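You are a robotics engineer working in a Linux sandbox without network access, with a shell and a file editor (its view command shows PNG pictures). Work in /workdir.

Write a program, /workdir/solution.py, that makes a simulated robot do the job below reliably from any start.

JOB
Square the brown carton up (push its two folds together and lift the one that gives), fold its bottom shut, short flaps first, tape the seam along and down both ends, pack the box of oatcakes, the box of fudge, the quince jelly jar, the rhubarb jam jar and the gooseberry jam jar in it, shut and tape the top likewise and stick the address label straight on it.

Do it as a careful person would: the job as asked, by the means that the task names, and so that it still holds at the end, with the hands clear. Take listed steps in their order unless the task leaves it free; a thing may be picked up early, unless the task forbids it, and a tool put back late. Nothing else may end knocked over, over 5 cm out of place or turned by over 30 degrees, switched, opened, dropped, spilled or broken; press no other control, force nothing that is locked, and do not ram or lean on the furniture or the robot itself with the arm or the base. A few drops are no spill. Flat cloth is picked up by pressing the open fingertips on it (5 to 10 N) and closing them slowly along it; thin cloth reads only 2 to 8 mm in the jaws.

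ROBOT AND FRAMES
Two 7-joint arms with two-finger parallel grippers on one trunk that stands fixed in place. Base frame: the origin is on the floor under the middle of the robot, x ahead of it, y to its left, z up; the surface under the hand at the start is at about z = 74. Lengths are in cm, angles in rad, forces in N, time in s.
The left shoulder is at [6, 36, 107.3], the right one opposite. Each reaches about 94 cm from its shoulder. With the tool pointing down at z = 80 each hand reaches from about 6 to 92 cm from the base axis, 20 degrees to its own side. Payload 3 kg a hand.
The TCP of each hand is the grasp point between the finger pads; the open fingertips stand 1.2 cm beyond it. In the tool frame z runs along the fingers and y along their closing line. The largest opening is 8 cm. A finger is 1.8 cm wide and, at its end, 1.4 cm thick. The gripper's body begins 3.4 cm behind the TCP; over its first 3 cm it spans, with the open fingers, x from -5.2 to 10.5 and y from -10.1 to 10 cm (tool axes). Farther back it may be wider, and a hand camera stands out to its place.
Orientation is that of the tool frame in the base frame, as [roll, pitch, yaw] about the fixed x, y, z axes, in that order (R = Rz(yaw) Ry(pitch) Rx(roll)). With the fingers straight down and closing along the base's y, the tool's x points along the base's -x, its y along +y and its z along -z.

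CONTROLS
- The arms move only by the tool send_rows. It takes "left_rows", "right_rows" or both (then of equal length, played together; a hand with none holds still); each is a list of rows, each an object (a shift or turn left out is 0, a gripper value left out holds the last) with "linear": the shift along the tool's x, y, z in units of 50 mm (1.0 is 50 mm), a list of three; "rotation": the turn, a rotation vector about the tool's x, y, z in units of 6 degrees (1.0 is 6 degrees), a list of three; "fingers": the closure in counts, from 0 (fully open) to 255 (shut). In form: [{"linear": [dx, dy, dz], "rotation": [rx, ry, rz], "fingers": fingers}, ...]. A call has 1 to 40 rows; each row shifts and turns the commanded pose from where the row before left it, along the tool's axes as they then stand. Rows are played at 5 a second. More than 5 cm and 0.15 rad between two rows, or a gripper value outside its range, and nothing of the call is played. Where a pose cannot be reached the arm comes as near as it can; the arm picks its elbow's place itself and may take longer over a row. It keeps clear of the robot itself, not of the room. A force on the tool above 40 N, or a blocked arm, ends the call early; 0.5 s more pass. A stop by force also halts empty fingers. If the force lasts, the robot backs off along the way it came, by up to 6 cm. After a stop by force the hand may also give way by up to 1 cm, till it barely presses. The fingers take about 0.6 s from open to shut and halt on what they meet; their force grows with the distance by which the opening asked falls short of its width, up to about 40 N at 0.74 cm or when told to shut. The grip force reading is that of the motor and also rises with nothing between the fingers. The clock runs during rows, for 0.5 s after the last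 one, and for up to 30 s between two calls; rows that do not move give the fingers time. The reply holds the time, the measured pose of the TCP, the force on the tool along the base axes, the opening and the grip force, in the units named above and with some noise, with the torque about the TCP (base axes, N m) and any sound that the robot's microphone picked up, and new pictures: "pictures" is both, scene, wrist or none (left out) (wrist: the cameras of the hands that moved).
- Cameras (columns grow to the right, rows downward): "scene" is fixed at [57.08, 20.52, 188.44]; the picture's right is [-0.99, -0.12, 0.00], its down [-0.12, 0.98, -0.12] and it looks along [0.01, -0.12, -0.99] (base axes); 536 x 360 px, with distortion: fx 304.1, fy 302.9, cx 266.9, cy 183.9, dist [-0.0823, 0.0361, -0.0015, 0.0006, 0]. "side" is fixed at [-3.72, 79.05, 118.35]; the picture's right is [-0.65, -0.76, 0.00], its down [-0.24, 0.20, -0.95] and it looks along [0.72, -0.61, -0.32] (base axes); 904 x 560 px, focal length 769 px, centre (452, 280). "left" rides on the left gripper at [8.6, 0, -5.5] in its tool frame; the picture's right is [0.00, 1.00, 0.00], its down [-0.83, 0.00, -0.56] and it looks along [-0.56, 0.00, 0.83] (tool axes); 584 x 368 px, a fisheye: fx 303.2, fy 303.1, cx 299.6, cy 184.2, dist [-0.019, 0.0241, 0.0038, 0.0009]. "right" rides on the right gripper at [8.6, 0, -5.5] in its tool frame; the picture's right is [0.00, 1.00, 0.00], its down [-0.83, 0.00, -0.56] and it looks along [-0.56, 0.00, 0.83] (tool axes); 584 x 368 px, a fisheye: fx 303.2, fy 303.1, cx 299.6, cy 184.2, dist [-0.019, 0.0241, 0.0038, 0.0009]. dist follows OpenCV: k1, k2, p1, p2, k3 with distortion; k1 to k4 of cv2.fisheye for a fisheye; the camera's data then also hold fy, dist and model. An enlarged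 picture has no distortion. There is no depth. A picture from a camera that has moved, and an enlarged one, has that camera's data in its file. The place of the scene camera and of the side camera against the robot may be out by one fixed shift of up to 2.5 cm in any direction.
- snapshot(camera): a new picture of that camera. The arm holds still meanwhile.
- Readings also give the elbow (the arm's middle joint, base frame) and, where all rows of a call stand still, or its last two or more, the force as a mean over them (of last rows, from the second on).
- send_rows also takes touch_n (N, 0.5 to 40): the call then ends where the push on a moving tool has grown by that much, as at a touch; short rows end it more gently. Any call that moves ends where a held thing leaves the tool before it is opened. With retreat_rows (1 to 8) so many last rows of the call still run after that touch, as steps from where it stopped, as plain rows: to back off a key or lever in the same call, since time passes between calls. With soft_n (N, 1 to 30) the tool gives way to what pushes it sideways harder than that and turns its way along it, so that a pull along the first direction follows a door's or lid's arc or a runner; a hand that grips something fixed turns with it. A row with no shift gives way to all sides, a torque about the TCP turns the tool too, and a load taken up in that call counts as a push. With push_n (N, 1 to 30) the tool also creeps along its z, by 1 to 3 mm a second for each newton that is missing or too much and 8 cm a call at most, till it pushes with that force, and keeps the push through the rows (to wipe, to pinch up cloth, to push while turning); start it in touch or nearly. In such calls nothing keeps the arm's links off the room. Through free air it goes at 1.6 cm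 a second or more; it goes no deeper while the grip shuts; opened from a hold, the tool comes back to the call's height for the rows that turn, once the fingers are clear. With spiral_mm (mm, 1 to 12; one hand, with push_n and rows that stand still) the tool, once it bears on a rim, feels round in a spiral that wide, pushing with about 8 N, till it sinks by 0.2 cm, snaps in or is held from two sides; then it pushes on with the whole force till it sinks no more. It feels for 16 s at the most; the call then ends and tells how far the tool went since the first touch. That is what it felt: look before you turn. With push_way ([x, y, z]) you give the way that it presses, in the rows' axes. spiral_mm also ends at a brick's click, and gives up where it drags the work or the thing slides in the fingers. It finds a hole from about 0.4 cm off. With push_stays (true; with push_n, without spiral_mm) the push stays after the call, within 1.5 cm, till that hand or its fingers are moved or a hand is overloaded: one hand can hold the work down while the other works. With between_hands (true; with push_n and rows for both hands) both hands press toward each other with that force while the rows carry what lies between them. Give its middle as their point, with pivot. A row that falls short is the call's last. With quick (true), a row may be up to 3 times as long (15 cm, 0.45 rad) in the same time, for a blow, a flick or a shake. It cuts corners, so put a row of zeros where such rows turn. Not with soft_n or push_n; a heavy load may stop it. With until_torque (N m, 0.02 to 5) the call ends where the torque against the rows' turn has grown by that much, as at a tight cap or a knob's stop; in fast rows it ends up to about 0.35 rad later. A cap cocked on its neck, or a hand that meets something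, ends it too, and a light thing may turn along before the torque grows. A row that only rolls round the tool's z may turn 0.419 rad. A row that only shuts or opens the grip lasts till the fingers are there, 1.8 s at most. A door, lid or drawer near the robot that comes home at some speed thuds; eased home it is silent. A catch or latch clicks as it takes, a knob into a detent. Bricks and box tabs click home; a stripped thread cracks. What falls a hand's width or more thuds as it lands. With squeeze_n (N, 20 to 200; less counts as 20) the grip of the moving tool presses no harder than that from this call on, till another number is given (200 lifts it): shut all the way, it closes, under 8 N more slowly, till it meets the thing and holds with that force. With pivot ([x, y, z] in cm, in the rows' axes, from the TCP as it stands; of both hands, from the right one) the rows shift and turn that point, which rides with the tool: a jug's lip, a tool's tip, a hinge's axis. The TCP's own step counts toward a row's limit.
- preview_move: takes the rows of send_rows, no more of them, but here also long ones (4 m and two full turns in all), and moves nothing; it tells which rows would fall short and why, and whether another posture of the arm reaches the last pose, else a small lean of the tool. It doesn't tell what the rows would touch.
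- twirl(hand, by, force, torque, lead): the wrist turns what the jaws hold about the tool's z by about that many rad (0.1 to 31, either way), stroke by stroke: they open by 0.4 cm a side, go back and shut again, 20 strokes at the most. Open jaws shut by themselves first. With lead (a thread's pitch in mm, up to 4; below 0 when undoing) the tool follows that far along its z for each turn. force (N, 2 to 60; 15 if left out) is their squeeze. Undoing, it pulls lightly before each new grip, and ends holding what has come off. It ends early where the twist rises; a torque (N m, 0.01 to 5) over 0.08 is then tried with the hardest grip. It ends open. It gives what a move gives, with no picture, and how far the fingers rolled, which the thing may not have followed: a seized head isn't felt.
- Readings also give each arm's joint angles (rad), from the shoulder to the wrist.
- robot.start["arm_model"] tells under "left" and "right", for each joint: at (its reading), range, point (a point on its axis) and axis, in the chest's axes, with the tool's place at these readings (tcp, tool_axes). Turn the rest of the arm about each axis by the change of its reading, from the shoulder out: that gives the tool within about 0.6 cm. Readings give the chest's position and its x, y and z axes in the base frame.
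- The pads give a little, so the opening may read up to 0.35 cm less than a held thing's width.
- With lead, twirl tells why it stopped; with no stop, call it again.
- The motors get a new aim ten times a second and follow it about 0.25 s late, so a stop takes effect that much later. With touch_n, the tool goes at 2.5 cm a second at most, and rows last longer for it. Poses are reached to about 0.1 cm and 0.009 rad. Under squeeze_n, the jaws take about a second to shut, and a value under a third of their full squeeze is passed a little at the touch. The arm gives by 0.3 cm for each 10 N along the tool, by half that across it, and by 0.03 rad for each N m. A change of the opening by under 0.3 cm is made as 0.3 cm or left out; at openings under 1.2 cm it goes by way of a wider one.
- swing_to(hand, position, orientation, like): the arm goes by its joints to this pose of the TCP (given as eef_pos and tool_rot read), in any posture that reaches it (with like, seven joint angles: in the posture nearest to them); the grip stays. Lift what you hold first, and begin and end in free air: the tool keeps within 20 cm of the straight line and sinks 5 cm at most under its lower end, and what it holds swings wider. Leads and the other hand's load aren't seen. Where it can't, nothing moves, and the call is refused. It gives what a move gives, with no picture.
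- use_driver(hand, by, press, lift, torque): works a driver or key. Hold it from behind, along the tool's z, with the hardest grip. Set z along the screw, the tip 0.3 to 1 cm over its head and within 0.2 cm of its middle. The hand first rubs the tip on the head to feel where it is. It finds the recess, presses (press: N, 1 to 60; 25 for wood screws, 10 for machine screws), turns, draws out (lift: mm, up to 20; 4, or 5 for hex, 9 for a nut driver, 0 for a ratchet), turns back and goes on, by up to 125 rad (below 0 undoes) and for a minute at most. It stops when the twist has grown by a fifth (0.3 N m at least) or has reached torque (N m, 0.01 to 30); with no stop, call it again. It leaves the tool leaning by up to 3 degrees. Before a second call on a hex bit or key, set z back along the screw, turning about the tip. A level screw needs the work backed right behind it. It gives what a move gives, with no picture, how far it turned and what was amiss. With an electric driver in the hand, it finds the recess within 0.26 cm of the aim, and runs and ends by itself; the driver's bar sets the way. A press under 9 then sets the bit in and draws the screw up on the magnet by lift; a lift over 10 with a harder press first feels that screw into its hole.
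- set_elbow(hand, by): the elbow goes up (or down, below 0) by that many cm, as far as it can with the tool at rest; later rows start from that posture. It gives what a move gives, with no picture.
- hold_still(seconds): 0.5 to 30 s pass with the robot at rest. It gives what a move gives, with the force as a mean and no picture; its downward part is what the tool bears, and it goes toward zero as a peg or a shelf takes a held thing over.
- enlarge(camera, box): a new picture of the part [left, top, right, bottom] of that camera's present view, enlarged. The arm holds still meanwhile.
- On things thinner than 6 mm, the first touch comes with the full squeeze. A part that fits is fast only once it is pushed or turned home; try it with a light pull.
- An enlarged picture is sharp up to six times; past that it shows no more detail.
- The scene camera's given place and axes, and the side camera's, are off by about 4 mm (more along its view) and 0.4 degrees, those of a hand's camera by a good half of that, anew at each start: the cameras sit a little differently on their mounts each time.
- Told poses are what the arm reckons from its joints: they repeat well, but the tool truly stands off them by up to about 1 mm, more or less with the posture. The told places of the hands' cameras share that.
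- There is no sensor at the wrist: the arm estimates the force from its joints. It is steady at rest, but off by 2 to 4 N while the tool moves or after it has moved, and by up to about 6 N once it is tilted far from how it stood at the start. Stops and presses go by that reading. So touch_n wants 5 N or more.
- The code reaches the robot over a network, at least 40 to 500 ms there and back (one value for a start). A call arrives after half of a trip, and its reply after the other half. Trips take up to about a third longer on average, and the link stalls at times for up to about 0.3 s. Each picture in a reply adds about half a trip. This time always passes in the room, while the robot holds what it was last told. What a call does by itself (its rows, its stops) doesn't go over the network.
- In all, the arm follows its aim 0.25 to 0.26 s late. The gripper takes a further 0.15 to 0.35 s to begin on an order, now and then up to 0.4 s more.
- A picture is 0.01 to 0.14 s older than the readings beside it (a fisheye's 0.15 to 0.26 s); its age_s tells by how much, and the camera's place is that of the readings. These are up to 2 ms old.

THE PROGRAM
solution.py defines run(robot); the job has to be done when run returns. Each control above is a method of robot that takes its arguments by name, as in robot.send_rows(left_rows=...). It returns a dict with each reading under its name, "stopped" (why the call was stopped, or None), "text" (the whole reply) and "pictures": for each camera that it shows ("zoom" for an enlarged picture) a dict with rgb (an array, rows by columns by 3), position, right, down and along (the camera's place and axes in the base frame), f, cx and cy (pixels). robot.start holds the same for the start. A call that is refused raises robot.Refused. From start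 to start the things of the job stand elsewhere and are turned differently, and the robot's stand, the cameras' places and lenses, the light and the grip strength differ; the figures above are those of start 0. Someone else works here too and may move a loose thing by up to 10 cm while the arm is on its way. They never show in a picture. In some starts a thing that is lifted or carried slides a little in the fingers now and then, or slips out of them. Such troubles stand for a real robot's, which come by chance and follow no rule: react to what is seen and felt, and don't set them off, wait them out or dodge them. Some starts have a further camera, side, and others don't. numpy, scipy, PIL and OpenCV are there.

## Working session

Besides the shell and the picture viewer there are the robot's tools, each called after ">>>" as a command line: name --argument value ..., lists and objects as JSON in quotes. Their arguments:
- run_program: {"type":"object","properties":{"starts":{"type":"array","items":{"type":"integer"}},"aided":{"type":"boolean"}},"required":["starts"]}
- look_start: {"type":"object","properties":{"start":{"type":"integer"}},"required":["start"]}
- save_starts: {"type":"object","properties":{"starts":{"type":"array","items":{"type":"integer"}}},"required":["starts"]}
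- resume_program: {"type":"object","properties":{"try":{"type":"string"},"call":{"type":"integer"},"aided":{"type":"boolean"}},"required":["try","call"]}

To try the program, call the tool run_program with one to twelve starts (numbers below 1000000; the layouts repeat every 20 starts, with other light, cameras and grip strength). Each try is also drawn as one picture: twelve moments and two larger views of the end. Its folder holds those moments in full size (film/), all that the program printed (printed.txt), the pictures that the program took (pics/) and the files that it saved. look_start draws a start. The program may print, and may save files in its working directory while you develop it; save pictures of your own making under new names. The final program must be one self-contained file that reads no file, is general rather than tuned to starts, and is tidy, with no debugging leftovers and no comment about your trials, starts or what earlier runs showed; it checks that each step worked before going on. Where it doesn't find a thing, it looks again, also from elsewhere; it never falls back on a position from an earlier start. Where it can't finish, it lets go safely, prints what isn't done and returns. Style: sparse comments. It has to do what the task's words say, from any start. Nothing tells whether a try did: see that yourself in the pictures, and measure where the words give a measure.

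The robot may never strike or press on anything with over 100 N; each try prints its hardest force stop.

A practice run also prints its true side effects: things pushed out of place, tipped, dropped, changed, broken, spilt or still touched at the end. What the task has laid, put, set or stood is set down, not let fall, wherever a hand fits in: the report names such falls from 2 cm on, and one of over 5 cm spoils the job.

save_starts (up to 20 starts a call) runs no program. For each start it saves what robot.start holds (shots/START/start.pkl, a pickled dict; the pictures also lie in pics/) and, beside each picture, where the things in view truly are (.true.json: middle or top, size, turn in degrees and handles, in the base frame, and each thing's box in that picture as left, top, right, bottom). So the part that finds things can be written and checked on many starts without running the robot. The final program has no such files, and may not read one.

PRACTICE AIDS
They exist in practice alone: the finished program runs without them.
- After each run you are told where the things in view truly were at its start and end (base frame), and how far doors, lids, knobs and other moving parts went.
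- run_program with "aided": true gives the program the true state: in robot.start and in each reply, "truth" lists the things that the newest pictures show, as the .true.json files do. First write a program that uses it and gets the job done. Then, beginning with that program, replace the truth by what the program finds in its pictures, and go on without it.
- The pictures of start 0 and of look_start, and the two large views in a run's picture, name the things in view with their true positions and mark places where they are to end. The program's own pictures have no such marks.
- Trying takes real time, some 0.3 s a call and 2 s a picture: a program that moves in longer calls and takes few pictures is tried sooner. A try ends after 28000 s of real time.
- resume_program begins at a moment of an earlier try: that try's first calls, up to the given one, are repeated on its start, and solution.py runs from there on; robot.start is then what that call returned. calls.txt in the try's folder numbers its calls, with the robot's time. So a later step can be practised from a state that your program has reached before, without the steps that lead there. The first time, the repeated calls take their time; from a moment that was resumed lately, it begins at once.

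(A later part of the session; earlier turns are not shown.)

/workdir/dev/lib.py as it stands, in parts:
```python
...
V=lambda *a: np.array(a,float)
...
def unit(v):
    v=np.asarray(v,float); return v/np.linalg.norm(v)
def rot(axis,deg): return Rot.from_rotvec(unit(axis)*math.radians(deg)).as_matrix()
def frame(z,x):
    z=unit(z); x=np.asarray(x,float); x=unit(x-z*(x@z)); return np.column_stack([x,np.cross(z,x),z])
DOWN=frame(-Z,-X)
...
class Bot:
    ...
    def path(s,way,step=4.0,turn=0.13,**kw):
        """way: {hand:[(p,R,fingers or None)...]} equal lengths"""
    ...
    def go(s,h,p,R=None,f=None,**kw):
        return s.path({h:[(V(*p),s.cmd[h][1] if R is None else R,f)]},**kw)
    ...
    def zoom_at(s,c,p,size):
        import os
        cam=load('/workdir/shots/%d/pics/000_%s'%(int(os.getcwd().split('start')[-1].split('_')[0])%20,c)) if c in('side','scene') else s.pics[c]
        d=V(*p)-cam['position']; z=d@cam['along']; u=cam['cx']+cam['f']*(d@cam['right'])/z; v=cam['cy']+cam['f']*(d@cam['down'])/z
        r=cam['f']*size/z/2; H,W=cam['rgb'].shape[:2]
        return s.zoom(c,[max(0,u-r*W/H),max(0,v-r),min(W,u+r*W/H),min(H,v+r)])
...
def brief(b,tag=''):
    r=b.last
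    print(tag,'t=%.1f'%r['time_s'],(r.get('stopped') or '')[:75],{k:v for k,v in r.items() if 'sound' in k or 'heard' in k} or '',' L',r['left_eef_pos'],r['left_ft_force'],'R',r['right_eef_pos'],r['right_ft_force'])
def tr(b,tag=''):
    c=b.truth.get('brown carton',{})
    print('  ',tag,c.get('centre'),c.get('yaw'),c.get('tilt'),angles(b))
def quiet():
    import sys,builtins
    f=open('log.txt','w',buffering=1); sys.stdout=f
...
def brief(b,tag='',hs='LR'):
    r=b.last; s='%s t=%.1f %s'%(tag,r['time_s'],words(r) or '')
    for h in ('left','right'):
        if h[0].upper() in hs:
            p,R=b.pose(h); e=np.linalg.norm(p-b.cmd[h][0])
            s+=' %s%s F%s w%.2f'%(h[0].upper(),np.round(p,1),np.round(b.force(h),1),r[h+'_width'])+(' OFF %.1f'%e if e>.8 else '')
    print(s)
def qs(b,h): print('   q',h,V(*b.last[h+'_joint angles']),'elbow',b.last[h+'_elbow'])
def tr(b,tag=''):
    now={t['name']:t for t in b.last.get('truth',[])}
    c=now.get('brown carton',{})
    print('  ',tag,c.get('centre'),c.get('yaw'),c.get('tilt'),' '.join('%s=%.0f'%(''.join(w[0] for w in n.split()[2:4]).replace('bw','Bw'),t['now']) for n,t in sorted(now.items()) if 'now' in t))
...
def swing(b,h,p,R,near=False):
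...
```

View /workdir/start0/pics/000_side.png

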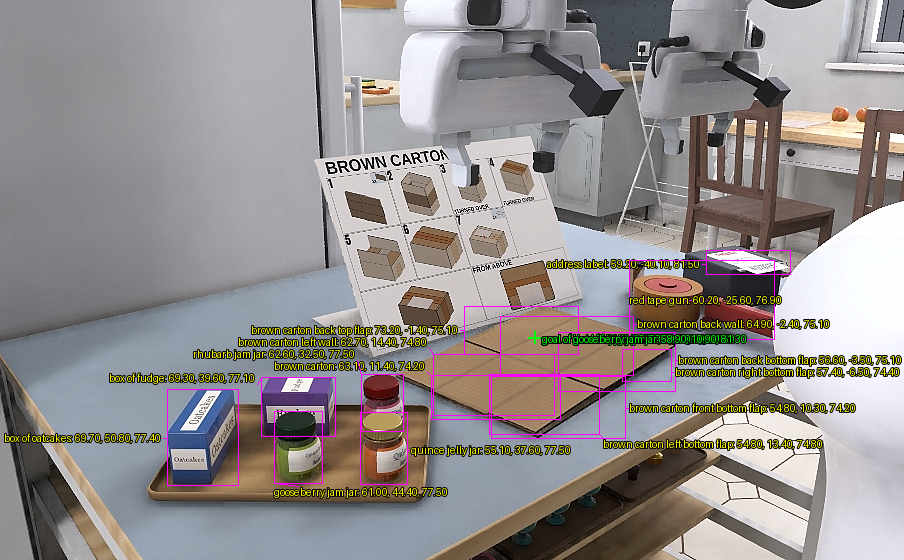

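```bash
cd /workdir; cat runs/022_start10/log.txt | cut -c1-220; cat runs/018_start10/log.txt | cut -c1-200; cat dev/log.sh dev/mont.py
```

```text
   q left [-1.45 -0.53  1.89  1.92  0.56  1.11 -1.36] elbow [11.52, 17.11, 133.4]
   q right [ 0.53 -0.46 -0.24  2.5  -0.12  1.09  0.38] elbow [1.22, -41.08, 139.2]
[50.05  1.15 90.7 ] [49.3 -6.  90.7] [50.8  8.3 90.7]
   swing left e0.000 [ 0.63  0.04  0.    2.12 -0.    0.99 -1.  ] got [ 0.34  0.04  0.3   2.11 -0.01  0.99 -0.99] t=109.2 
   swing right e0.000 [ 0.46 -0.19  0.    2.38  0.31  0.84 -1.24] got [ 0.47 -0.19 -0.01  2.38  0.3   0.84 -1.24] t=112.2 
held t=114.6  L[50.2  3.5 91.8] F[-0.7  1.2  4. ] w8.00 R[ 49.  -11.5 104.9] F[-0.9 -2.6 -0.5] w8.00
    [51.0, 8.3, 85.9] 177.0 90 bb=-2 Bw=93 fb=-0 ft=1 lb=89 lw=87 rb=89 rw=87
0 t=116.9  L[50.2  3.5 91.9] F[-0.2  0.2  3.2] w8.00 R[49.2 -6.5 99. ] F[-3.  -0.1 11.3] w4.20
    [51.0, 8.3, 85.9] 177.0 90 bb=-1 Bw=93 fb=-0 ft=1 lb=89 lw=87 rb=88 rw=87
10 t=117.9  L[50.2  3.6 91.9] F[-0.2  1.5  3.8] w8.00 R[49.3 -5.5 98.9] F[-2.  -1.6  8.7] w4.20
    [51.0, 8.3, 85.9] 177.0 90 bb=7 Bw=93 fb=-0 ft=1 lb=89 lw=87 rb=88 rw=87
20 t=118.9  L[50.2  3.6 91.9] F[0.4 1.5 3.2] w8.00 R[49.4 -4.4 98.7] F[-3.8 -4.6 11.9] w4.20
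    [51.0, 8.3, 85.9] 177.0 90 bb=16 Bw=93 fb=-0 ft=1 lb=89 lw=87 rb=88 rw=87
36 t=121.3  L[50.2  3.6 91.8] F[0.3 3.1 2.5] w8.00 R[49.5 -2.9 98. ] F[-4.3 -5.8 12. ] w4.20
    [51.0, 8.4, 85.9] 177.0 90 bb=31 Bw=93 fb=-0 ft=2 lb=90 lw=87 rb=89 rw=87
55 t=123.5  L[50.3  4.  91.5] F[ 0.2 11.  -3.1] w8.00 R[49.9 -1.5 96.4] F[ -0.8 -15.2  13.1] w4.20
    [51.0, 8.6, 85.9] 177.0 90 bb=48 Bw=92 fb=-0 ft=4 lb=93 lw=88 rb=92 rw=88
   q left [ 0.33  0.22  0.29  2.24 -0.05  0.68 -0.97] elbow [19.21, 29.0, 136.4]
   q right [-0.73  0.36  1.36  2.41  0.55  0.3  -1.46] elbow [20.89, -38.6, 136.2]
left up t=125.7 ['stopped in row 4 (right hand): the force on the tool passed its limit at 60 N (the readings are from after the stop) (hand on the other arm); the commanded pose is now the measured one'] L[50.   4.2 94.
    [51.3, 11.1, 85.9] 176.0 90 bb=30 Bw=93 fb=-0 ft=3 lb=79 lw=87 rb=88 rw=87
85 t=127.5 ['stopped in row 7 (right hand): the force on the tool passed its limit at 46 N (the readings are from after the stop) (hand on the other arm); the commanded pose is now the measured one'] L[49.9  4.8 93.4] F[
    [51.3, 11.6, 85.9] 176.0 90 bb=40 Bw=93 fb=-0 ft=3 lb=83 lw=87 rb=88 rw=87
90 t=129.1 ['stopped in row 5 (right hand): the force on the tool passed its limit at 48 N (the readings are from after the stop) (hand on the other arm); the commanded pose is now the measured one'] L[49.8  5.5 92.2] F[
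    [51.4, 11.9, 85.9] 176.0 90 bb=50 Bw=92 fb=-0 ft=4 lb=88 lw=88 rb=88 rw=88
93 t=130.2  L[49.7  5.8 91.2] F[  4.2   4.1 -19.9] w8.00 OFF 1.0 R[50.   0.1 93.4] F[-1.6 -6.5 36.7] w4.20 OFF 1.2
    [51.4, 11.8, 85.9] 176.0 90 bb=68 Bw=92 fb=-0 ft=3 lb=97 lw=88 rb=95 rw=88
96 t=131.1 ['stopped in row 1 (right hand): the force on the tool passed its limit at 45 N (the readings are from after the stop) (hand on the other arm); the commanded pose is now the measured one'] L[49.7  5.9 91.4] F[
    [51.4, 11.9, 85.9] 176.0 90 bb=65 Bw=92 fb=-0 ft=4 lb=96 lw=88 rb=94 rw=88
35 t=133.7  L[49.8  5.7 91.5] F[0.6 1.2 5. ] w8.00 R[49.5 -2.9 97.5] F[-1.2 -1.3 -2.4] w4.20
    [51.5, 11.8, 85.9] 176.0 90 bb=46 Bw=93 fb=-0 ft=2 lb=95 lw=87 rb=93 rw=87
    [51.4, 11.8, 85.9] 176.0 90 bb=46 Bw=93 fb=-0 ft=2 lb=95 lw=87 rb=93 rw=87
0 t=139.8  L[51.4 12.2 99.2] F[-5.9  1.2 19. ] w4.20
    [51.1, 12.5, 85.9] 177.0 90 bb=31 Bw=93 fb=-0 ft=1 lb=80 lw=87 rb=88 rw=87
10 t=140.7  L[51.4 11.1 99.2] F[-7.3  3.6 22.8] w4.20
    [51.1, 12.2, 85.9] 177.0 90 bb=28 Bw=92 fb=6 ft=-1 lb=80 lw=88 rb=87 rw=88
20 t=141.7  L[51.4 10.1 99. ] F[-5.9  3.1 24.7] w4.20 OFF 0.8
    [51.1, 12.2, 85.9] 177.0 90 bb=23 Bw=91 fb=16 ft=-1 lb=81 lw=89 rb=84 rw=89
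36 t=143.0  L[51.3  8.6 98.7] F[-4.9  3.4 34.1] w4.26 OFF 1.2
    [51.1, 11.3, 85.8] 177.0 90 bb=21 Bw=90 fb=22 ft=-9 lb=82 lw=90 rb=82 rw=90
55 t=143.9 ['stopped in row 2 (left hand): the force on the tool passed its limit at 42 N (the readings are from after the stop); the commanded pose is now the measured one'] L[51.6  8.2 99.1] F[ 1.  -0.3 10.8] w4.20
    [51.3, 10.0, 85.9] 179.0 90 bb=22 Bw=90 fb=14 ft=-1 lb=82 lt=0 lw=90 rb=82 rw=90
85 t=145.3 ['stopped in row 4 (left hand): the force on the tool passed its limit at 50 N (the readings are from after the stop); the commanded pose is now the measured one'] L[51.8  7.6 99.1] F[ 1.7  1.2 10.6] w4.18
    [51.4, 9.4, 85.9] -179.0 90 bb=23 Bw=90 fb=14 ft=0 lb=82 lt=0 lw=90 rb=82 rw=90
90 t=146.6 ['stopped in row 4 (left hand): the force on the tool passed its limit at 50 N (the readings are from after the stop); the commanded pose is now the measured one'] L[52.   7.2 99. ] F[ 1.4  0.1 10.7] w4.18
    [51.6, 9.1, 85.9] -178.0 90 bb=24 Bw=90 fb=15 ft=0 lb=82 lt=0 lw=90 rb=82 rw=90
35 t=147.9 ['stopped in row 4 (left hand): the force on the tool passed its limit at 45 N (the readings are from after the stop); the commanded pose is now the measured one'] L[52.2  6.9 98.8] F[ 2.2  0.5 11.1] w4.18
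    [51.8, 9.0, 85.9] -177.0 90 bb=25 Bw=90 fb=18 ft=0 lb=83 lw=90 rb=83 rw=90
   swing left e0.000 [ 0.56 -0.2   0.26  2.42 -0.74  0.65  1.45] got [ 0.57 -0.19  0.25  2.42 -0.74  0.65  1.45] t=154.0 
3.5 t=156.8  L[44.7  0.3 96.8] F[ 0.7  2.3 16.9] w5.48 OFF 0.8
    [51.3, 7.8, 85.9] -174.0 90 bb=27 Bw=90 fb=9 lb=83 lw=90 rb=83 rt=-0 rw=90
1.5 t=158.0  L[44.6  0.3 94.9] F[-4.8  1.2 25.7] w4.56 OFF 0.9
    [51.1, 8.2, 85.9] -173.0 90 bb=18 Bw=90 fb=18 lb=80 lw=90 rb=81 rt=-0 rw=90
0.4 t=159.1 ['stopped in row 2 (left hand): the force on the tool passed its limit at 47 N (the readings are from after the stop); the commanded pose is now the measured one'] L[44.6  0.1 95. ] F[-2.7 -0.3  6.7] w3.96
    [51.2, 7.8, 85.9] -173.0 90 bb=18 Bw=90 fb=10 lb=80 lw=90 rb=80 rt=-0 rw=90
0 t=160.4 ['stopped in row 4 (left hand): the force on the tool passed its limit at 53 N (the readings are from after the stop); the commanded pose is now the measured one'] L[44.5 -0.1 94.9] F[-3.7 -0.5  6.9] w3.96
    [51.1, 8.5, 85.9] -173.0 90 bb=16 Bw=90 fb=9 lb=79 lw=90 rb=79 rt=-0 rw=90
-0.3 t=161.6 ['stopped in row 4 (left hand): the force on the tool passed its limit at 52 N (the readings are from after the stop); the commanded pose is now the measured one'] L[44.5 -0.2 94.9] F[-3.3 -0.1  4.8] w3.96
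    [51.1, 8.5, 85.9] -173.0 90 bb=16 Bw=90 fb=9 lb=79 lw=90 rb=79 rt=-0 rw=90
   q left [ 0.51  0.06  0.3   2.41 -1.08  0.57  1.78] elbow [13.3, 29.12, 138.39]
[52.1   1.05 90.7 ] [ 1.    0.08 -0.  ]
{'name': 'brown carton right bottom flap', 'centre': [39.9, 2.0, 93.9], 'handles': [[40.3, 4.2, 96.6]], 'moves': 'turns', 'axis': [0.15, 0.99, 0.0], 'pivot': [39.9, 2.0, 90.3], 'now': -0.0, 'shut_open
-0.1 t=72.6  L[40.   4.1 98.6] F[-0.1  0.4  2.6] w0.00
0.1 t=73.3  L[40.1  4.1 98.6] F[-0.8  1.   8.8] w0.00
0.3 t=74.1  L[40.1  4.  98.6] F[-0.8  0.4 13.9] w0.00
8 t=75.0  L[40.9  3.8 98.5] F[-3.2  0.9 12.3] w0.00
    [51.1, 9.0, 85.9] -180.0 90 bb=-0 Bw=99 fb=0 lb=0 lw=81 rb=8 rt=-0 rw=81
20 t=76.4  L[42.4  3.6 98.2] F[-1.5  0.  11.1] w0.00
    [51.1, 9.0, 85.9] -180.0 90 bb=-0 Bw=99 fb=0 lb=0 lw=81 rb=20 rt=-0 rw=81
45 t=78.1  L[44.9  3.3 96.7] F[-2.4  0.5  6.9] w0.00
    [51.1, 9.0, 85.9] -180.0 90 bb=-5 Bw=99 fb=0 lb=0 lw=81 rb=44 rt=-0 rw=81
65 t=79.7  L[46.4  3.1 94.8] F[-0.6  1.3  5.7] w0.00
    [51.1, 8.5, 85.9] 178.0 90 bb=-4 Bw=95 fb=0 lb=0 lw=85 rb=64 rt=-0 rw=85
90 t=81.5  L[47.1  3.  91.9] F[0.8 0.7 3.8] w0.00
    [50.9, 8.2, 85.9] 176.0 90 bb=-2 Bw=93 fb=0 ft=0 lb=0 lw=87 rb=89 rw=87
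118 t=83.2  L[46.8  3.  89.7] F[ 2.3 -0.4 15. ] w0.00
    [50.8, 8.2, 85.9] 177.0 90 bb=-2 Bw=93 fb=0 ft=1 lw=87 rb=110 rt=-0 rw=87
back t=85.9  L[44.5  3.4 97. ] F[ 0.5  0.3 -0.9] w0.00
    [50.8, 8.2, 85.9] 177.0 90 bb=-2 Bw=93 fb=1 lb=0 lw=87 rb=57 rt=-0 rw=87
    [50.8, 8.2, 85.9] 177.0 90 bb=-2 Bw=93 fb=1 lb=0 lw=87 rb=57 rt=-0 rw=87
{'name': 'brown carton left bottom flap', 'centre': [60.1, 0.5, 93.9], 'handles': [[59.9, -1.7, 96.6]], 'moves': 'turns', 'axis': [-0.11, -0.99, 0.0], 'pivot': [60.1, 0.5, 90.3], 'now': 0.0, 'shut_ope
-0.1 t=90.1  L[60.4  2.5 98.6] F[-0.6  0.2  3.6] w0.00
0.1 t=90.8  L[60.5  2.5 98.6] F[-0.8 -0.3  7.8] w0.00
0.3 t=91.6  L[60.5  2.5 98.6] F[-0.5 -0.3 12.2] w0.00
8 t=92.5  L[59.6  2.6 98.6] F[ 2.1  0.7 10.1] w0.00
    [50.8, 8.2, 85.9] 177.0 90 bb=-2 Bw=93 fb=1 ft=1 lb=7 lt=0 lw=87 rb=57
20 t=93.9  L[58.2  2.7 98.3] F[ 0.6  0.8 10.3] w0.00
    [50.8, 8.3, 85.9] 177.0 90 bb=-2 Bw=93 fb=1 lb=19 lt=0 lw=87 rb=57 rw=87
45 t=95.7  L[55.5  3.  96.7] F[ 0.2 -0.5  6.2] w0.00
    [50.8, 8.2, 85.9] 177.0 90 bb=-2 Bw=93 fb=1 lb=44 lt=0 lw=87 rb=57 rw=87
65 t=97.2  L[54.   3.2 94.8] F[0.1 0.5 4.2] w0.00
    [50.8, 8.3, 85.9] 177.0 90 bb=-2 Bw=93 fb=0 lb=64 lt=0 lw=87 rb=57 rw=87
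90 t=99.0  L[53.3  3.4 91.9] F[-0.8 -0.4  4.1] w0.00
    [50.7, 8.4, 85.9] 177.0 90 bb=-2 Bw=93 fb=-0 ft=1 lb=89 lw=87 rb=57 rw=87
118 t=100.7  L[53.8  3.2 89.5] F[-5.6  1.5 12.9] w0.00
    [50.8, 8.2, 85.9] 177.0 90 bb=-2 Bw=93 fb=-0 ft=1 lb=112 lt=0 lw=87 rb=70
back t=103.4  L[55.9  3.  97. ] F[-1.5  0.4 -0.1] w0.00
    [50.8, 8.3, 85.9] 177.0 90 bb=-2 Bw=93 fb=0 lb=57 lt=0 lw=87 rb=57 rw=87
    [50.8, 8.3, 85.9] 177.0 90 bb=-2 Bw=93 fb=0 lb=57 lt=0 lw=87 rb=57 rw=87
#!/bin/bash
d=$(ls -d /workdir/runs/* | sort -t/ -k4 -n | tail -1); cat $d/log.txt | cut -c1-${1:-220}
import sys,cv2,numpy as np,glob,os
# usage: mont.py run cols height pattern...
run=sorted(glob.glob('/workdir/runs/%s*'%sys.argv[1]))[-1] if sys.argv[1]!='L' else sorted(glob.glob('/workdir/runs/*'),key=lambda p:int(os.path.basename(p).split('_')[0]))[-1]
cols=int(sys.argv[2]); H=int(sys.argv[3]); fs=[]
for p in sys.argv[4:]: fs+=sorted(glob.glob(run+'/'+(p if '/' in p else 'pics/'+p)+'*.png'))
fs=[f for f in fs if not os.path.basename(f).startswith('000_') or 'film' in f or any(a.startswith('000') for a in sys.argv[4:])]
ims=[]
for f in fs:
    i=cv2.imread(f); i=cv2.resize(i,(int(i.shape[1]*H/i.shape[0]),H),interpolation=cv2.INTER_AREA)
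    cv2.putText(i,os.path.basename(f)[:-4],(4,14),0,0.5,(0,255,255),1); ims.append(i)
rows=[np.hstack(ims[k:k+cols]) for k in range(0,len(ims),cols)]
W=max(r.shape[1] for r in rows)
cv2.imwrite('/tmp/m.png',np.vstack([np.pad(r,((0,0),(0,W-r.shape[1]),(0,0))) for r in rows])); print(run,len(fs))
```

```bash
cd /workdir; cat > solution.py <<'EOF'
import sys,os
sys.path.insert(0,'/workdir/dev')
from lib import *
def edge(H,d,th,pre,tilt,f):
    R=rot(np.cross(Z,d),-tilt)@frame(-Z,-d)
    t=math.radians(th); u=Z*math.cos(t)+d*math.sin(t); n=-d*math.cos(t)+Z*math.sin(t)
    if th+tilt<=90: return H+u*(7-pre)+n*.35-R[:,0]*.17-R[:,2]*1.2,R,f
    return H+u*(7-pre-.73)+n*.35-R[:,0]*.9-R[:,2]*1.2,R,f
def run(robot):
    quiet()
    b=Bot(robot)
    def geo():
        t=b.truth['brown carton back bottom flap']; t2=b.truth['brown carton front bottom flap']
        a=unit(V(*t['axis'])*V(1,1,0)); a*=np.sign(a[0]); d=np.cross(Z,a); H=V(*t['pivot']); H2=V(*t2['pivot'])
        return a,d,H,H2,(H+H2)/2
    a,d,H,H2,M=geo(); print(M,H,H2)
    RL=frame(-Z,d)
    b.go('left',M+d*6+Z*14,RL,0)
    swing(b,'left',M+d*2.8+Z*13,RL)
    swing(b,'right',*edge(H-d*5,d,0,-6,15,120)[:2])
    b.path({'left':[(M+d*2.8+Z*6,RL,0),(M+d*2.8+Z*1.1,RL,0)]},step=1.5); brief(b,'held'); tr(b)
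    b.path({'right':[edge(H,d,0,-3,15,120),edge(H,d,0,-1,15,120)]})
    T=lambda th:np.interp(th,[0,40],[15,30]); PRE=lambda th:np.interp(th,[20,50],[.4,0.1])
    b.path({'right':[edge(H,d,th,PRE(th),T(th),120) for th in (0,5,10,15,20,28,35,41)]},step=.6); brief(b,41); tr(b)
    b.path({'left':[(M+d*3.0+Z*5,RL,0),(M+d*3.4+Z*9.5,RL,0),(M+d*10+Z*13,RL,120)]},step=2); brief(b,'left up'); tr(b)
    for ths in ([48,55],[65,75,85],[91]):
        b.path({'right':[edge(H,d,th,PRE(th),30,120) for th in ths]},step=.8); brief(b,ths[-1]); tr(b)
    a,d,_,H2,M=geo()
    swing(b,'left',*edge(H2+d*2,-d,0,-5,20,120)[:2])
    b.path({'left':[edge(H2,-d,0,-3,20,120),edge(H2,-d,0,-1,20,120)]})
    T2=lambda th:np.interp(th,[0,40],[20,30])
    for ths in ([0],[5,10,15,20],[28,36,45,52]):
        b.path({'left':[edge(H2,-d,th,PRE(th),T2(th),120) for th in ths]},step=.6); brief(b,ths[-1]); tr(b)
    b.zoom_at('side',V(50,2,90),36)
    b.path({'right':[edge(H,d,th,0,30,120) for th in (80,65,50,35)]+[edge(H,d,20,-3,30,120),(V(50,-25,104),rot(Z,90)@DOWN,0)]},step=1.5); brief(b,'right off'); tr(b)
    for ths in ([65,75,85],[91],[80,65,50,35]):
        b.path({'left':[edge(H2,-d,th,.1,30,120) for th in ths]},step=.8); brief(b,ths[-1],'L'); tr(b)
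    b.go('left',b.cmd['left'][0]+Z*8+d*4); tr(b); b.zoom_at('side',V(50,2,90),36)
    a,d,H,H2,M=geo()
    RH=rot(d,-35)@frame(-Z,-a)
    def hold(th):
        t=math.radians(th); y=7-5.6*math.sin(t)+.35*math.cos(t); z=5.6*math.cos(t)+.35*math.sin(t)
        return M-a*7.0+Z*z-RH@V(.9,0,1.2),RH,255*(1-min(2*y,8)/8)
    swing(b,'left',hold(30)[0]+Z*9,RH)
    b.path({'left':[(hold(30)[0]+Z*2,RH,0)]})
    for ths in ([30],[40,50],[60,70],[80,88],[91],[94]):
        b.path({'left':[hold(th) for th in ths]},step=.7); brief(b,ths[-1],'L'); tr(b)
    b.zoom_at('side',V(50,2,90),36); qs(b,'left'); print(M,a)
EOF
```

```text
(no output)
```

>>> resume_program --try "runs/018_start10" --call 67 --aided true

```text
start 10: the program crashed; ended at 127 s after 11 calls; force stops 4, the hardest at 57 N; side effects: parcel back bottom is still touched; picture: runs/024_start10/film.png
truly, at the start (base frame, cm): brown carton middle [50.5, -1.3, 74.2], turned -94.0 degrees; box of oatcakes middle [65.4, 41.2, 77.4], turned -73.0 degrees; brown carton inside top [46.3, -1.0, 81.3], turned -94.0 degrees; box of fudge middle [59.1, 31.9, 77.1], turned -73.0 degrees; quince jelly jar middle [46.0, 37.8, 77.5], turned -73.0 degrees; rhubarb jam jar middle [49.7, 29.5, 77.5], turned -73.0 degrees; gooseberry jam jar middle [54.6, 40.5, 77.5], turned -73.0 degrees; address label middle [55.2, -48.4, 81.5], turned -92.0 degrees; preserves tray middle [56.4, 36.4, 74.5], turned -73.0 degrees; brown carton left bottom flap middle [42.7, 2.3, 74.8], turned to 0.0 degrees (shut 90.0, open 0.0); brown carton front bottom flap middle [42.1, -0.7, 74.2], turned to 0.0 degrees (shut 90.0, open 0.0); brown carton back bottom flap middle [41.1, -14.6, 75.1], turned to 0.0 degrees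 (shut 90.0, open 0.0); brown carton left wall middle [50.7, 1.7, 74.8], turned to 2.0 degrees (shut 90.0, open 0.0); brown carton back wall middle [49.5, -15.2, 75.1], turned to 178.0 degrees (shut 90.0, open 0.0); brown carton right bottom flap middle [41.3, -17.7, 74.4], turned to -0.0 degrees (shut 90.0, open 0.0); brown carton left top flap middle [58.6, 1.1, 74.8], turned to 0.0 degrees (shut 90.0, open 0.0)
truly, at the end (base frame, cm): brown carton middle [51.7, 11.6, 85.9], turned 176.0 degrees; box of oatcakes middle [65.4, 41.2, 77.4], turned -73.0 degrees; brown carton inside top [51.3, 4.4, 90.1], turned 176.0 degrees; box of fudge middle [59.1, 31.9, 77.1], turned -73.0 degrees; quince jelly jar middle [46.0, 37.8, 77.5], turned -73.0 degrees; rhubarb jam jar middle [49.7, 29.5, 77.5], turned -73.0 degrees; gooseberry jam jar middle [54.6, 40.5, 77.5], turned -73.0 degrees; address label middle [55.2, -48.4, 81.5], turned -92.0 degrees; brown carton back bottom flap middle [50.2, -1.8, 94.1], turned to 15.8 degrees (shut 90.0, open 0.0); brown carton front bottom flap middle [51.7, 11.6, 94.3], turned to -0.4 degrees (shut 90.0, open 0.0); brown carton right bottom flap middle [44.3, 4.7, 90.5], turned to 87.7 degrees (shut 90.0, open 0.0); brown carton left bottom flap middle [57.8, 4.1, 91.5], turned to 70.0 degrees (shut 90.0, open 0.0); brown carton back wall middle [50.2, -2.7, 85.9], turned to 92.8 degrees (shut 90.0, open 0.0); brown carton right wall middle [40.8, 5.0, 85.9], turned to 87.2 degrees (shut 90.0, open 0.0); brown carton left wall middle [61.1, 3.8, 85.9], turned to 87.2 degrees (shut 90.0, open 0.0); brown carton front top flap middle [51.7, 11.5, 77.5], turned to 1.5 degrees (shut 90.0, open 0.0)
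truly, parts that move: brown carton left bottom flap turns from 90 (shut) to 0 (open) degrees: 0 at the start, 0 to 90.4 on the way, 70 at the end; brown carton front bottom flap turns from 90 (shut) to 0 (open) degrees: 0 at the start, -0.4 to 0.1 on the way, -0.4 at the end; brown carton back bottom flap turns from 90 (shut) to 0 (open) degrees: 0 at the start, -1.5 to 36.8 on the way, 15.8 at the end; brown carton left wall turns from 90 (shut) to 0 (open) degrees: 2 at the start, 2 to 87.4 on the way, 87.2 at the end; brown carton back wall turns from 90 (shut) to 0 (open) degrees: 178 at the start, 92.6 to 178 on the way, 92.8 at the end; brown carton right bottom flap turns from 90 (shut) to 0 (open) degrees: -0 at the start, -0 to 89.7 on the way, 87.7 at the end; brown carton left top flap turns from 90 (shut) to 0 (open) degrees: 0 at the start, 0 to 0 on the way, 0 at the end; brown carton right wall turns from 90 (shut) to 0 (open) degrees: 87.1 at the start, 87.1 to 87.4 on the way, 87.2 at the end
Traceback (most recent call last):
  File "solution.py", line 29, in run
    swing(b,'left',*edge(H2+d*2,-d,0,-5,20,120)[:2])
    ~~~~~^^^^^^^^^^^^^^^^^^^^^^^^^^^^^^^^^^^^^^^^^^^
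  File "/workdir/dev/lib.py", line 184, in swing
    r=b.note(b.r.swing_to(hand=h,position=list(p),orientation=list(Rot.from_matrix(R).as_euler('xyz')),like=list(q)))
             ~~~~~~~~~~~~^^^^^^^^^^^^^^^^^^^^^^^^^^^^^^^^^^^^^^^^^^^^^^^^^^^^^^^^^^^^^^^^^^^^^^^^^^^^^^^^^^^^^^^^^^^
Refused: it found no way there; nothing moved
```

```bash
cd /workdir; dev/log.sh 230; python3 dev/mont.py L 3 360 '*zoom'
```

```text
[50.05  1.15 90.7 ] [49.3 -6.  90.7] [50.8  8.3 90.7]
   swing left e0.000 [ 0.62  0.03  0.    2.12 -0.    0.99 -1.  ] got [ 0.3   0.03  0.33  2.12 -0.01  0.99 -0.99] t=109.2 
   swing right e0.000 [ 0.46 -0.19  0.    2.38  0.31  0.84 -1.24] got [ 0.46 -0.19 -0.    2.39  0.3   0.84 -1.24] t=112.2 
held t=114.5  L[50.2  3.9 91.9] F[ 0.5 -0.5  4.7] w8.00 R[ 49.  -11.5 104.9] F[-0.7 -2.1  0.2] w8.00
    [51.3, 8.3, 85.9] 177.0 90 bb=-2 Bw=93 fb=-0 ft=1 lb=89 lw=87 rb=89 rw=87
41 t=120.1  L[50.2  4.1 91.8] F[-0.2  4.   0.8] w8.00 R[49.6 -2.3 97.6] F[-2.5 -6.7 10.2] w4.20
    [51.3, 8.4, 85.9] 177.0 90 bb=37 Bw=93 fb=-0 ft=2 lb=90 lw=87 rb=90 rw=87
left up t=122.7 ['stopped in row 5 (left hand): the force on the tool passed its limit at 52 N (the readings are from after the stop) (hand on the other arm); the commanded pose is now the measured one'] L[50.  5. 97.] F[0.1 0.5 0
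    [51.4, 10.9, 85.9] 176.0 90 bb=16 Bw=93 fb=-0 ft=2 lb=70 lw=87 rb=88 rw=87
55 t=124.3 ['stopped in row 3 (right hand): the force on the tool passed its limit at 57 N (the readings are from after the stop) (hand on the other arm); the commanded pose is now the measured one'] L[50.   5.1 96.8] F[0.2 0.4 0.
    [51.5, 11.1, 85.9] 177.0 90 bb=16 Bw=93 fb=-0 ft=2 lb=70 lw=87 rb=88 rw=87
85 t=125.8 ['stopped in row 3 (right hand): the force on the tool passed its limit at 55 N (the readings are from after the stop) (hand on the other arm); the commanded pose is now the measured one'] L[50.   5.3 96.8] F[-0.3  1.  
    [51.6, 11.4, 85.9] 176.0 90 bb=16 Bw=93 fb=-0 ft=2 lb=70 lw=87 rb=88 rw=87
91 t=126.8 ['stopped in row 3 (right hand): the force on the tool passed its limit at 57 N (the readings are from after the stop); the commanded pose is now the measured one'] L[50.   5.3 96.7] F[-0.6  0.1 -0.5] w8.00 R[50. -1. 99
    [51.7, 11.6, 85.9] 176.0 90 bb=16 Bw=93 fb=-0 ft=2 lb=70 lw=87 rb=88 rw=87
Traceback (most recent call last):
  File "/workdir/dev/mont.py", line 12, in <module>
    W=max(r.shape[1] for r in rows)
ValueError: max() iterable argument is empty
```

```bash
cd /workdir; ls runs/024_start10 runs/024_start10/film runs/024_start10/pics | head -50; cat runs/024_start10/calls.txt | tail -14
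```

```text
runs/024_start10:
calls.txt
film
film.png
log.txt
printed.txt
solution.py

runs/024_start10/film:
00_103s.png
01_103s.png
02_109s.png
03_109s.png
04_109s.png
05_116s.png
06_116s.png
07_123s.png
08_123s.png
09_123s.png
10_127s.png
11_127s.png
64 100.7 s send_rows
65 100.8 s enlarge
66 103.4 s send_rows
67 104.4 s send_rows
68 105.8 s send_rows
69 109.2 s swing_to
70 112.2 s swing_to
71 114.5 s send_rows
72 115.7 s send_rows
73 120.1 s send_rows
74 122.7 s send_rows
75 124.3 s send_rows
76 125.8 s send_rows
77 126.8 s send_rowsls: cannot access 'runs/024_start10/pics': No such file or directory
```

View /workdir/runs/024_start10/film.png

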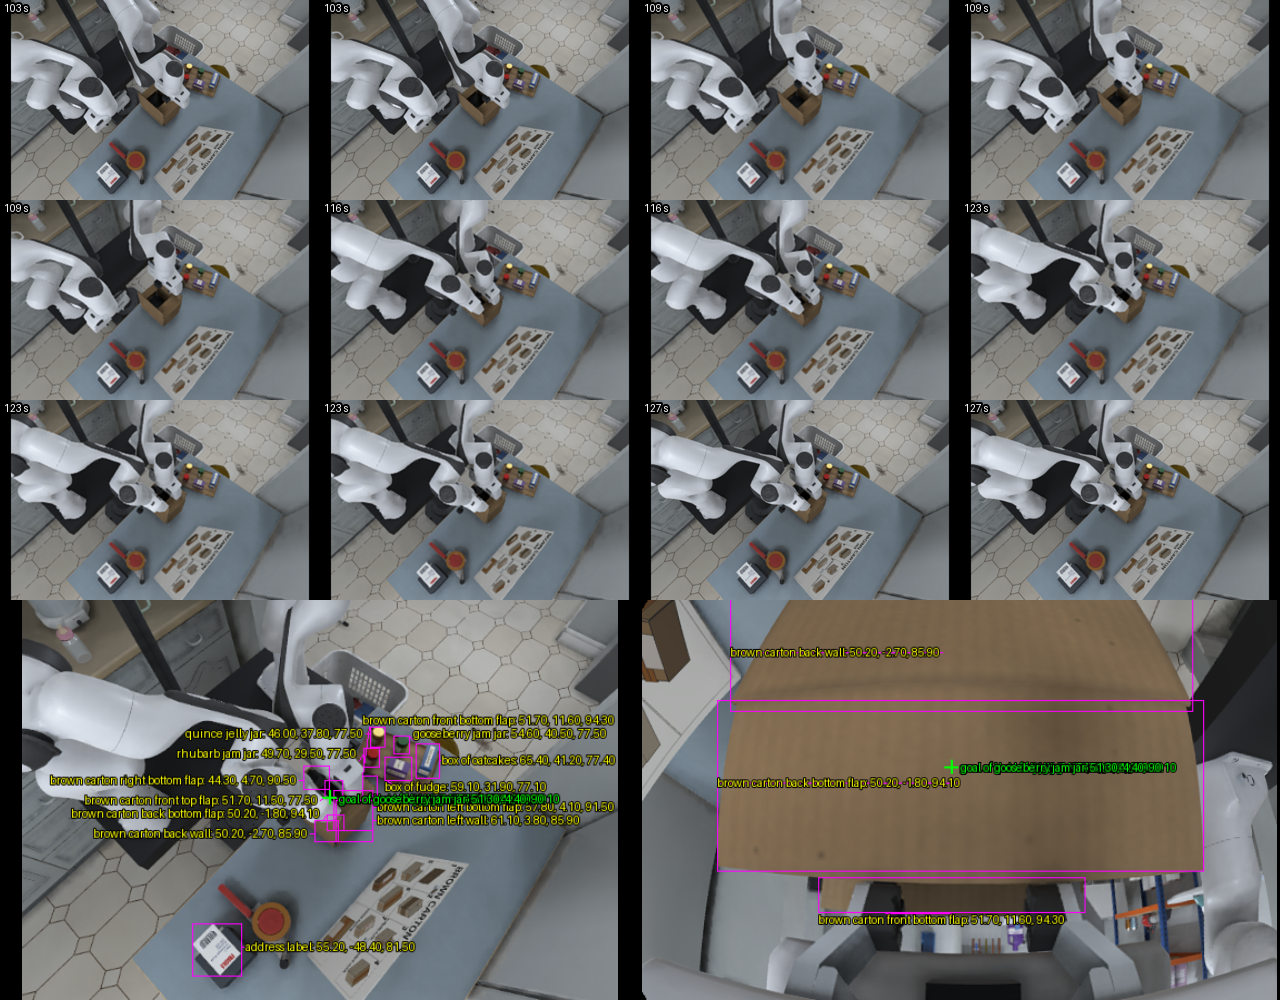

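```bash
cd /workdir; cat runs/023_start0/solution.py; cat runs/023_start0/log.txt | cut -c1-200
```

```text
import sys,os,re
sys.path.insert(0,'/workdir/dev')
from lib import *
def run(robot):
    quiet()
    b=Bot(robot); h='left'; y=14
    E=46
    def probe(R,depth,x0,name):
        z=74-depth+1.2
        b.go(h,(x0,y,b.cmd[h][0][2]),R); b.go(h,(x0,y,z),R); f0=b.force(h)
        b.go(h,(x0+8,y,z),R,step=.3,touch_n=7)
        p=b.pose(h)[0]; F=b.force(h)-f0
        print(name,depth,'x %.2f z %.2f'%(p[0],p[2]),F,b.last['stopped'] is not None)
        return p[0]
    b.go(h,(40,y,90),DOWN,255); b.go(h,(40,y,76),DOWN)
    x=probe(DOWN,.6,40,'-x')
    for dp in (3,4.3,5,6,8,10,12): x=probe(DOWN,dp,x-(4.5 if dp==5 else 2),'-x')
    b.go(h,(33,y,80)); R=frame(-Z,Y); b.go(h,(36,y,80),R); x=44
    for dp in (.4,1,1.5,2,3,3.8,4.3): x=probe(R,dp,x-1.5,'y')
    x-=8
    for dp in (4.9,6): x=probe(R,dp,x-1.5,'y')
    b.go(h,(33,y,80)); R=frame(-Z,X); b.go(h,(36,y,80),R); x=42
    for dp in (4.9,5.5): x=probe(R,dp,x-2,'+x')
    x-=7
    for dp in (6.1,6.6,8): x=probe(R,dp,x-2,'+x')
-x 0.6 x 40.61 z 74.66 [-2.5  0.3 -0.8] True
-x 3 x 40.49 z 72.14 [-3.1 -0.3 -1. ] True
-x 4.3 x 40.43 z 70.84 [-1.2 -0.2 -1.2] True
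-x 5 x 39.76 z 70.20 [-1.2  1.2  2.3] True
-x 6 x 39.04 z 69.49 [-1.1  0.6 -1. ] True
-x 8 x 37.52 z 69.38 [-0.2 -0.3  5. ] True
-x 10 x 36.25 z 65.13 [0.2 0.4 0.9] True
-x 12 x 37.73 z 63.25 [ 0.8  0.1 -0.3] True
y 0.4 x 36.34 z 63.49 [ 0.  -1.2  1. ] True
y 1 x 34.01 z 64.61 [-0.6  0.2  0. ] True
y 1.5 x 31.57 z 68.70 [ 1.9 -0.3  0.1] True
y 2 x 38.21 z 73.13 [-0.4  0.6  1.9] False
y 3 x 39.22 z 72.15 [-1.7  0.7  0.3] True
y 3.8 x 39.02 z 71.40 [-3.5  0.2 -0.4] True
y 4.3 x 38.98 z 70.90 [-1.9  0.4 -0.8] True
y 4.9 x 32.05 z 70.40 [ 1.3 -1.8 -0.1] True
y 6 x 31.46 z 69.10 [-3.1  1.  -0.5] True
+x 4.9 x 39.91 z 70.51 [-1.4 -1.3  1.2] True
+x 5.5 x 39.65 z 69.68 [-0.8 -0.3  0. ] True
+x 6.1 x 38.72 z 69.12 [-0.2 -0.7 -1.7] False
+x 6.6 x 37.03 z 68.87 [ 1.  -2.7 -6. ] True
+x 8 x 36.18 z 68.63 [-0.3  1.5 -0.4] True
```

```bash
cd /workdir; ls runs/022_start10/pics runs/016_start10/pics; python3 dev/mont.py 022 2 450 '*zoom'
```

```text
runs/016_start10/pics:
051_zoom.json
051_zoom.png
064_zoom.json
064_zoom.png
068_zoom.json
068_zoom.png

runs/022_start10/pics:
103_zoom.json
103_zoom.png
124_zoom.json
124_zoom.png
133_zoom.json
133_zoom.png
/workdir/runs/022_start10 3
```

View /tmp/m.png

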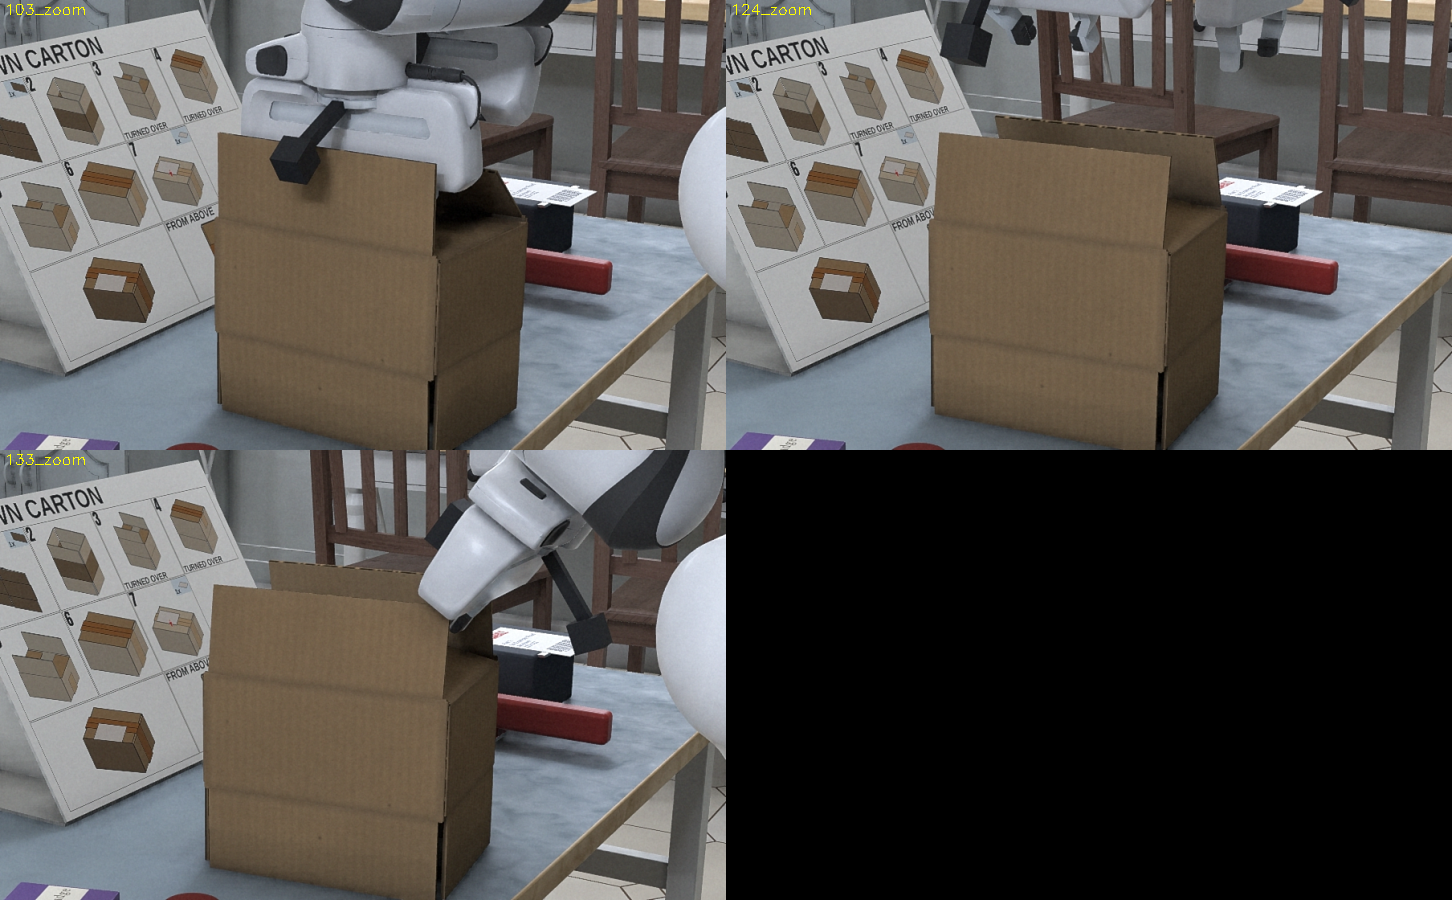

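```bash
cd /workdir
python3 - <<'EOF'
s=open('/workdir/solution.py').read()
s=s.replace("M+d*2.8+Z*13","M+d*3.7+Z*13").replace("M+d*2.8+Z*6","M+d*3.7+Z*6").replace("M+d*2.8+Z*1.1","M+d*3.7+Z*1.1")
s=s.replace("T=lambda th:np.interp(th,[0,40],[15,30]); PRE=lambda th:np.interp(th,[20,50],[.4,0.1])","T=lambda th:np.interp(th,[0,35],[25,45]); PRE=lambda th:np.interp(th,[20,50],[.45,0.45])")
s=s.replace("0,-6,15,120","0,-6,25,120").replace("edge(H,d,0,-3,15,120),edge(H,d,0,-1,15,120)","edge(H,d,0,-3,25,120),edge(H,d,0,-1,25,120)")
s=s.replace("(M+d*3.0+Z*5,RL,0),(M+d*3.4+Z*9.5,RL,0)","(M+d*3.9+Z*5,RL,0),(M+d*4.2+Z*9.5,RL,0)")
s=s.replace("PRE(th),30,120","PRE(th),45,120").replace("edge(H,d,th,0,30,120)","edge(H,d,th,.45,45,120)").replace("edge(H,d,20,-3,30,120)","edge(H,d,20,-3,45,120)").replace("edge(H2,-d,th,.1,30,120)","edge(H2,-d,th,.45,45,120)")
s=s.replace("T2=lambda th:np.interp(th,[0,40],[20,30])","T2=lambda th:np.interp(th,[0,40],[20,45])")
s=s.replace("    b.path({'left':[(M+d*3.7+Z*6","    b.zoom_at('side',b.cmd['right'][0]+Z*6,25)\n    b.path({'left':[(M+d*3.7+Z*6")
open('/workdir/solution.py','w').write(s)
EOF
```

```text
(no output)
```

>>> resume_program --try "runs/018_start10" --call 67 --aided true

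```text
start 10: the program ran to its end; ended at 157 s after 32 calls; force stops 0; side effects: parcel back bottom is still touched; parcel front bottom is still touched; picture: runs/025_start10/film.png
truly, at the start (base frame, cm): brown carton middle [50.5, -1.3, 74.2], turned -94.0 degrees; box of oatcakes middle [65.4, 41.2, 77.4], turned -73.0 degrees; brown carton inside top [46.3, -1.0, 81.3], turned -94.0 degrees; box of fudge middle [59.1, 31.9, 77.1], turned -73.0 degrees; quince jelly jar middle [46.0, 37.8, 77.5], turned -73.0 degrees; rhubarb jam jar middle [49.7, 29.5, 77.5], turned -73.0 degrees; gooseberry jam jar middle [54.6, 40.5, 77.5], turned -73.0 degrees; address label middle [55.2, -48.4, 81.5], turned -92.0 degrees; preserves tray middle [56.4, 36.4, 74.5], turned -73.0 degrees; brown carton left bottom flap middle [42.7, 2.3, 74.8], turned to 0.0 degrees (shut 90.0, open 0.0); brown carton front bottom flap middle [42.1, -0.7, 74.2], turned to 0.0 degrees (shut 90.0, open 0.0); brown carton back bottom flap middle [41.1, -14.6, 75.1], turned to 0.0 degrees (shut 90.0, open 0.0); brown carton left wall middle [50.7, 1.7, 74.8], turned to 2.0 degrees (shut 90.0, open 0.0); brown carton back wall middle [49.5, -15.2, 75.1], turned to 178.0 degrees (shut 90.0, open 0.0); brown carton right bottom flap middle [41.3, -17.7, 74.4], turned to -0.0 degrees (shut 90.0, open 0.0); brown carton left top flap middle [58.6, 1.1, 74.8], turned to 0.0 degrees (shut 90.0, open 0.0)
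truly, at the end (base frame, cm): brown carton middle [51.1, 8.1, 85.9], turned 177.0 degrees; box of oatcakes middle [65.4, 41.2, 77.4], turned -73.0 degrees; brown carton inside top [50.7, 0.9, 90.1], turned 177.0 degrees; box of fudge middle [59.1, 31.9, 77.1], turned -73.0 degrees; quince jelly jar middle [46.0, 37.8, 77.5], turned -73.0 degrees; rhubarb jam jar middle [49.7, 29.5, 77.5], turned -73.0 degrees; gooseberry jam jar middle [54.6, 40.5, 77.5], turned -73.0 degrees; address label middle [55.2, -48.4, 81.5], turned -92.0 degrees; brown carton right bottom flap middle [43.8, 1.2, 90.3], turned to 89.7 degrees (shut 90.0, open 0.0); brown carton right wall middle [40.2, 1.5, 85.9], turned to 87.2 degrees (shut 90.0, open 0.0); brown carton back bottom flap middle [49.9, -2.6, 90.7], turned to 89.8 degrees (shut 90.0, open 0.0); brown carton front bottom flap middle [50.9, 4.5, 90.7], turned to 89.7 degrees (shut 90.0, open 0.0); brown carton back wall middle [49.7, -6.2, 85.9], turned to 92.8 degrees (shut 90.0, open 0.0); brown carton left bottom flap middle [57.0, 0.8, 90.3], turned to 89.7 degrees (shut 90.0, open 0.0); brown carton right top flap middle [40.2, 1.5, 77.9], turned to -0.0 degrees (shut 90.0, open 0.0); brown carton back top flap middle [49.7, -6.1, 77.5], turned to 1.3 degrees (shut 90.0, open 0.0)
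truly, parts that move: brown carton left bottom flap turns from 90 (shut) to 0 (open) degrees: 0 at the start, 0 to 89.7 on the way, 89.7 at the end; brown carton front bottom flap turns from 90 (shut) to 0 (open) degrees: 0 at the start, -0.3 to 89.7 on the way, 89.7 at the end; brown carton back bottom flap turns from 90 (shut) to 0 (open) degrees: 0 at the start, -1.5 to 89.8 on the way, 89.8 at the end; brown carton left wall turns from 90 (shut) to 0 (open) degrees: 2 at the start, 2 to 87.4 on the way, 87.3 at the end; brown carton back wall turns from 90 (shut) to 0 (open) degrees: 178 at the start, 92.6 to 178 on the way, 92.8 at the end; brown carton right bottom flap turns from 90 (shut) to 0 (open) degrees: -0 at the start, -0 to 89.7 on the way, 89.7 at the end; brown carton left top flap turns from 90 (shut) to 0 (open) degrees: 0 at the start, 0 to 0 on the way, 0 at the end; brown carton right wall turns from 90 (shut) to 0 (open) degrees: 87.1 at the start, 87.1 to 87.4 on the way, 87.2 at the end
```

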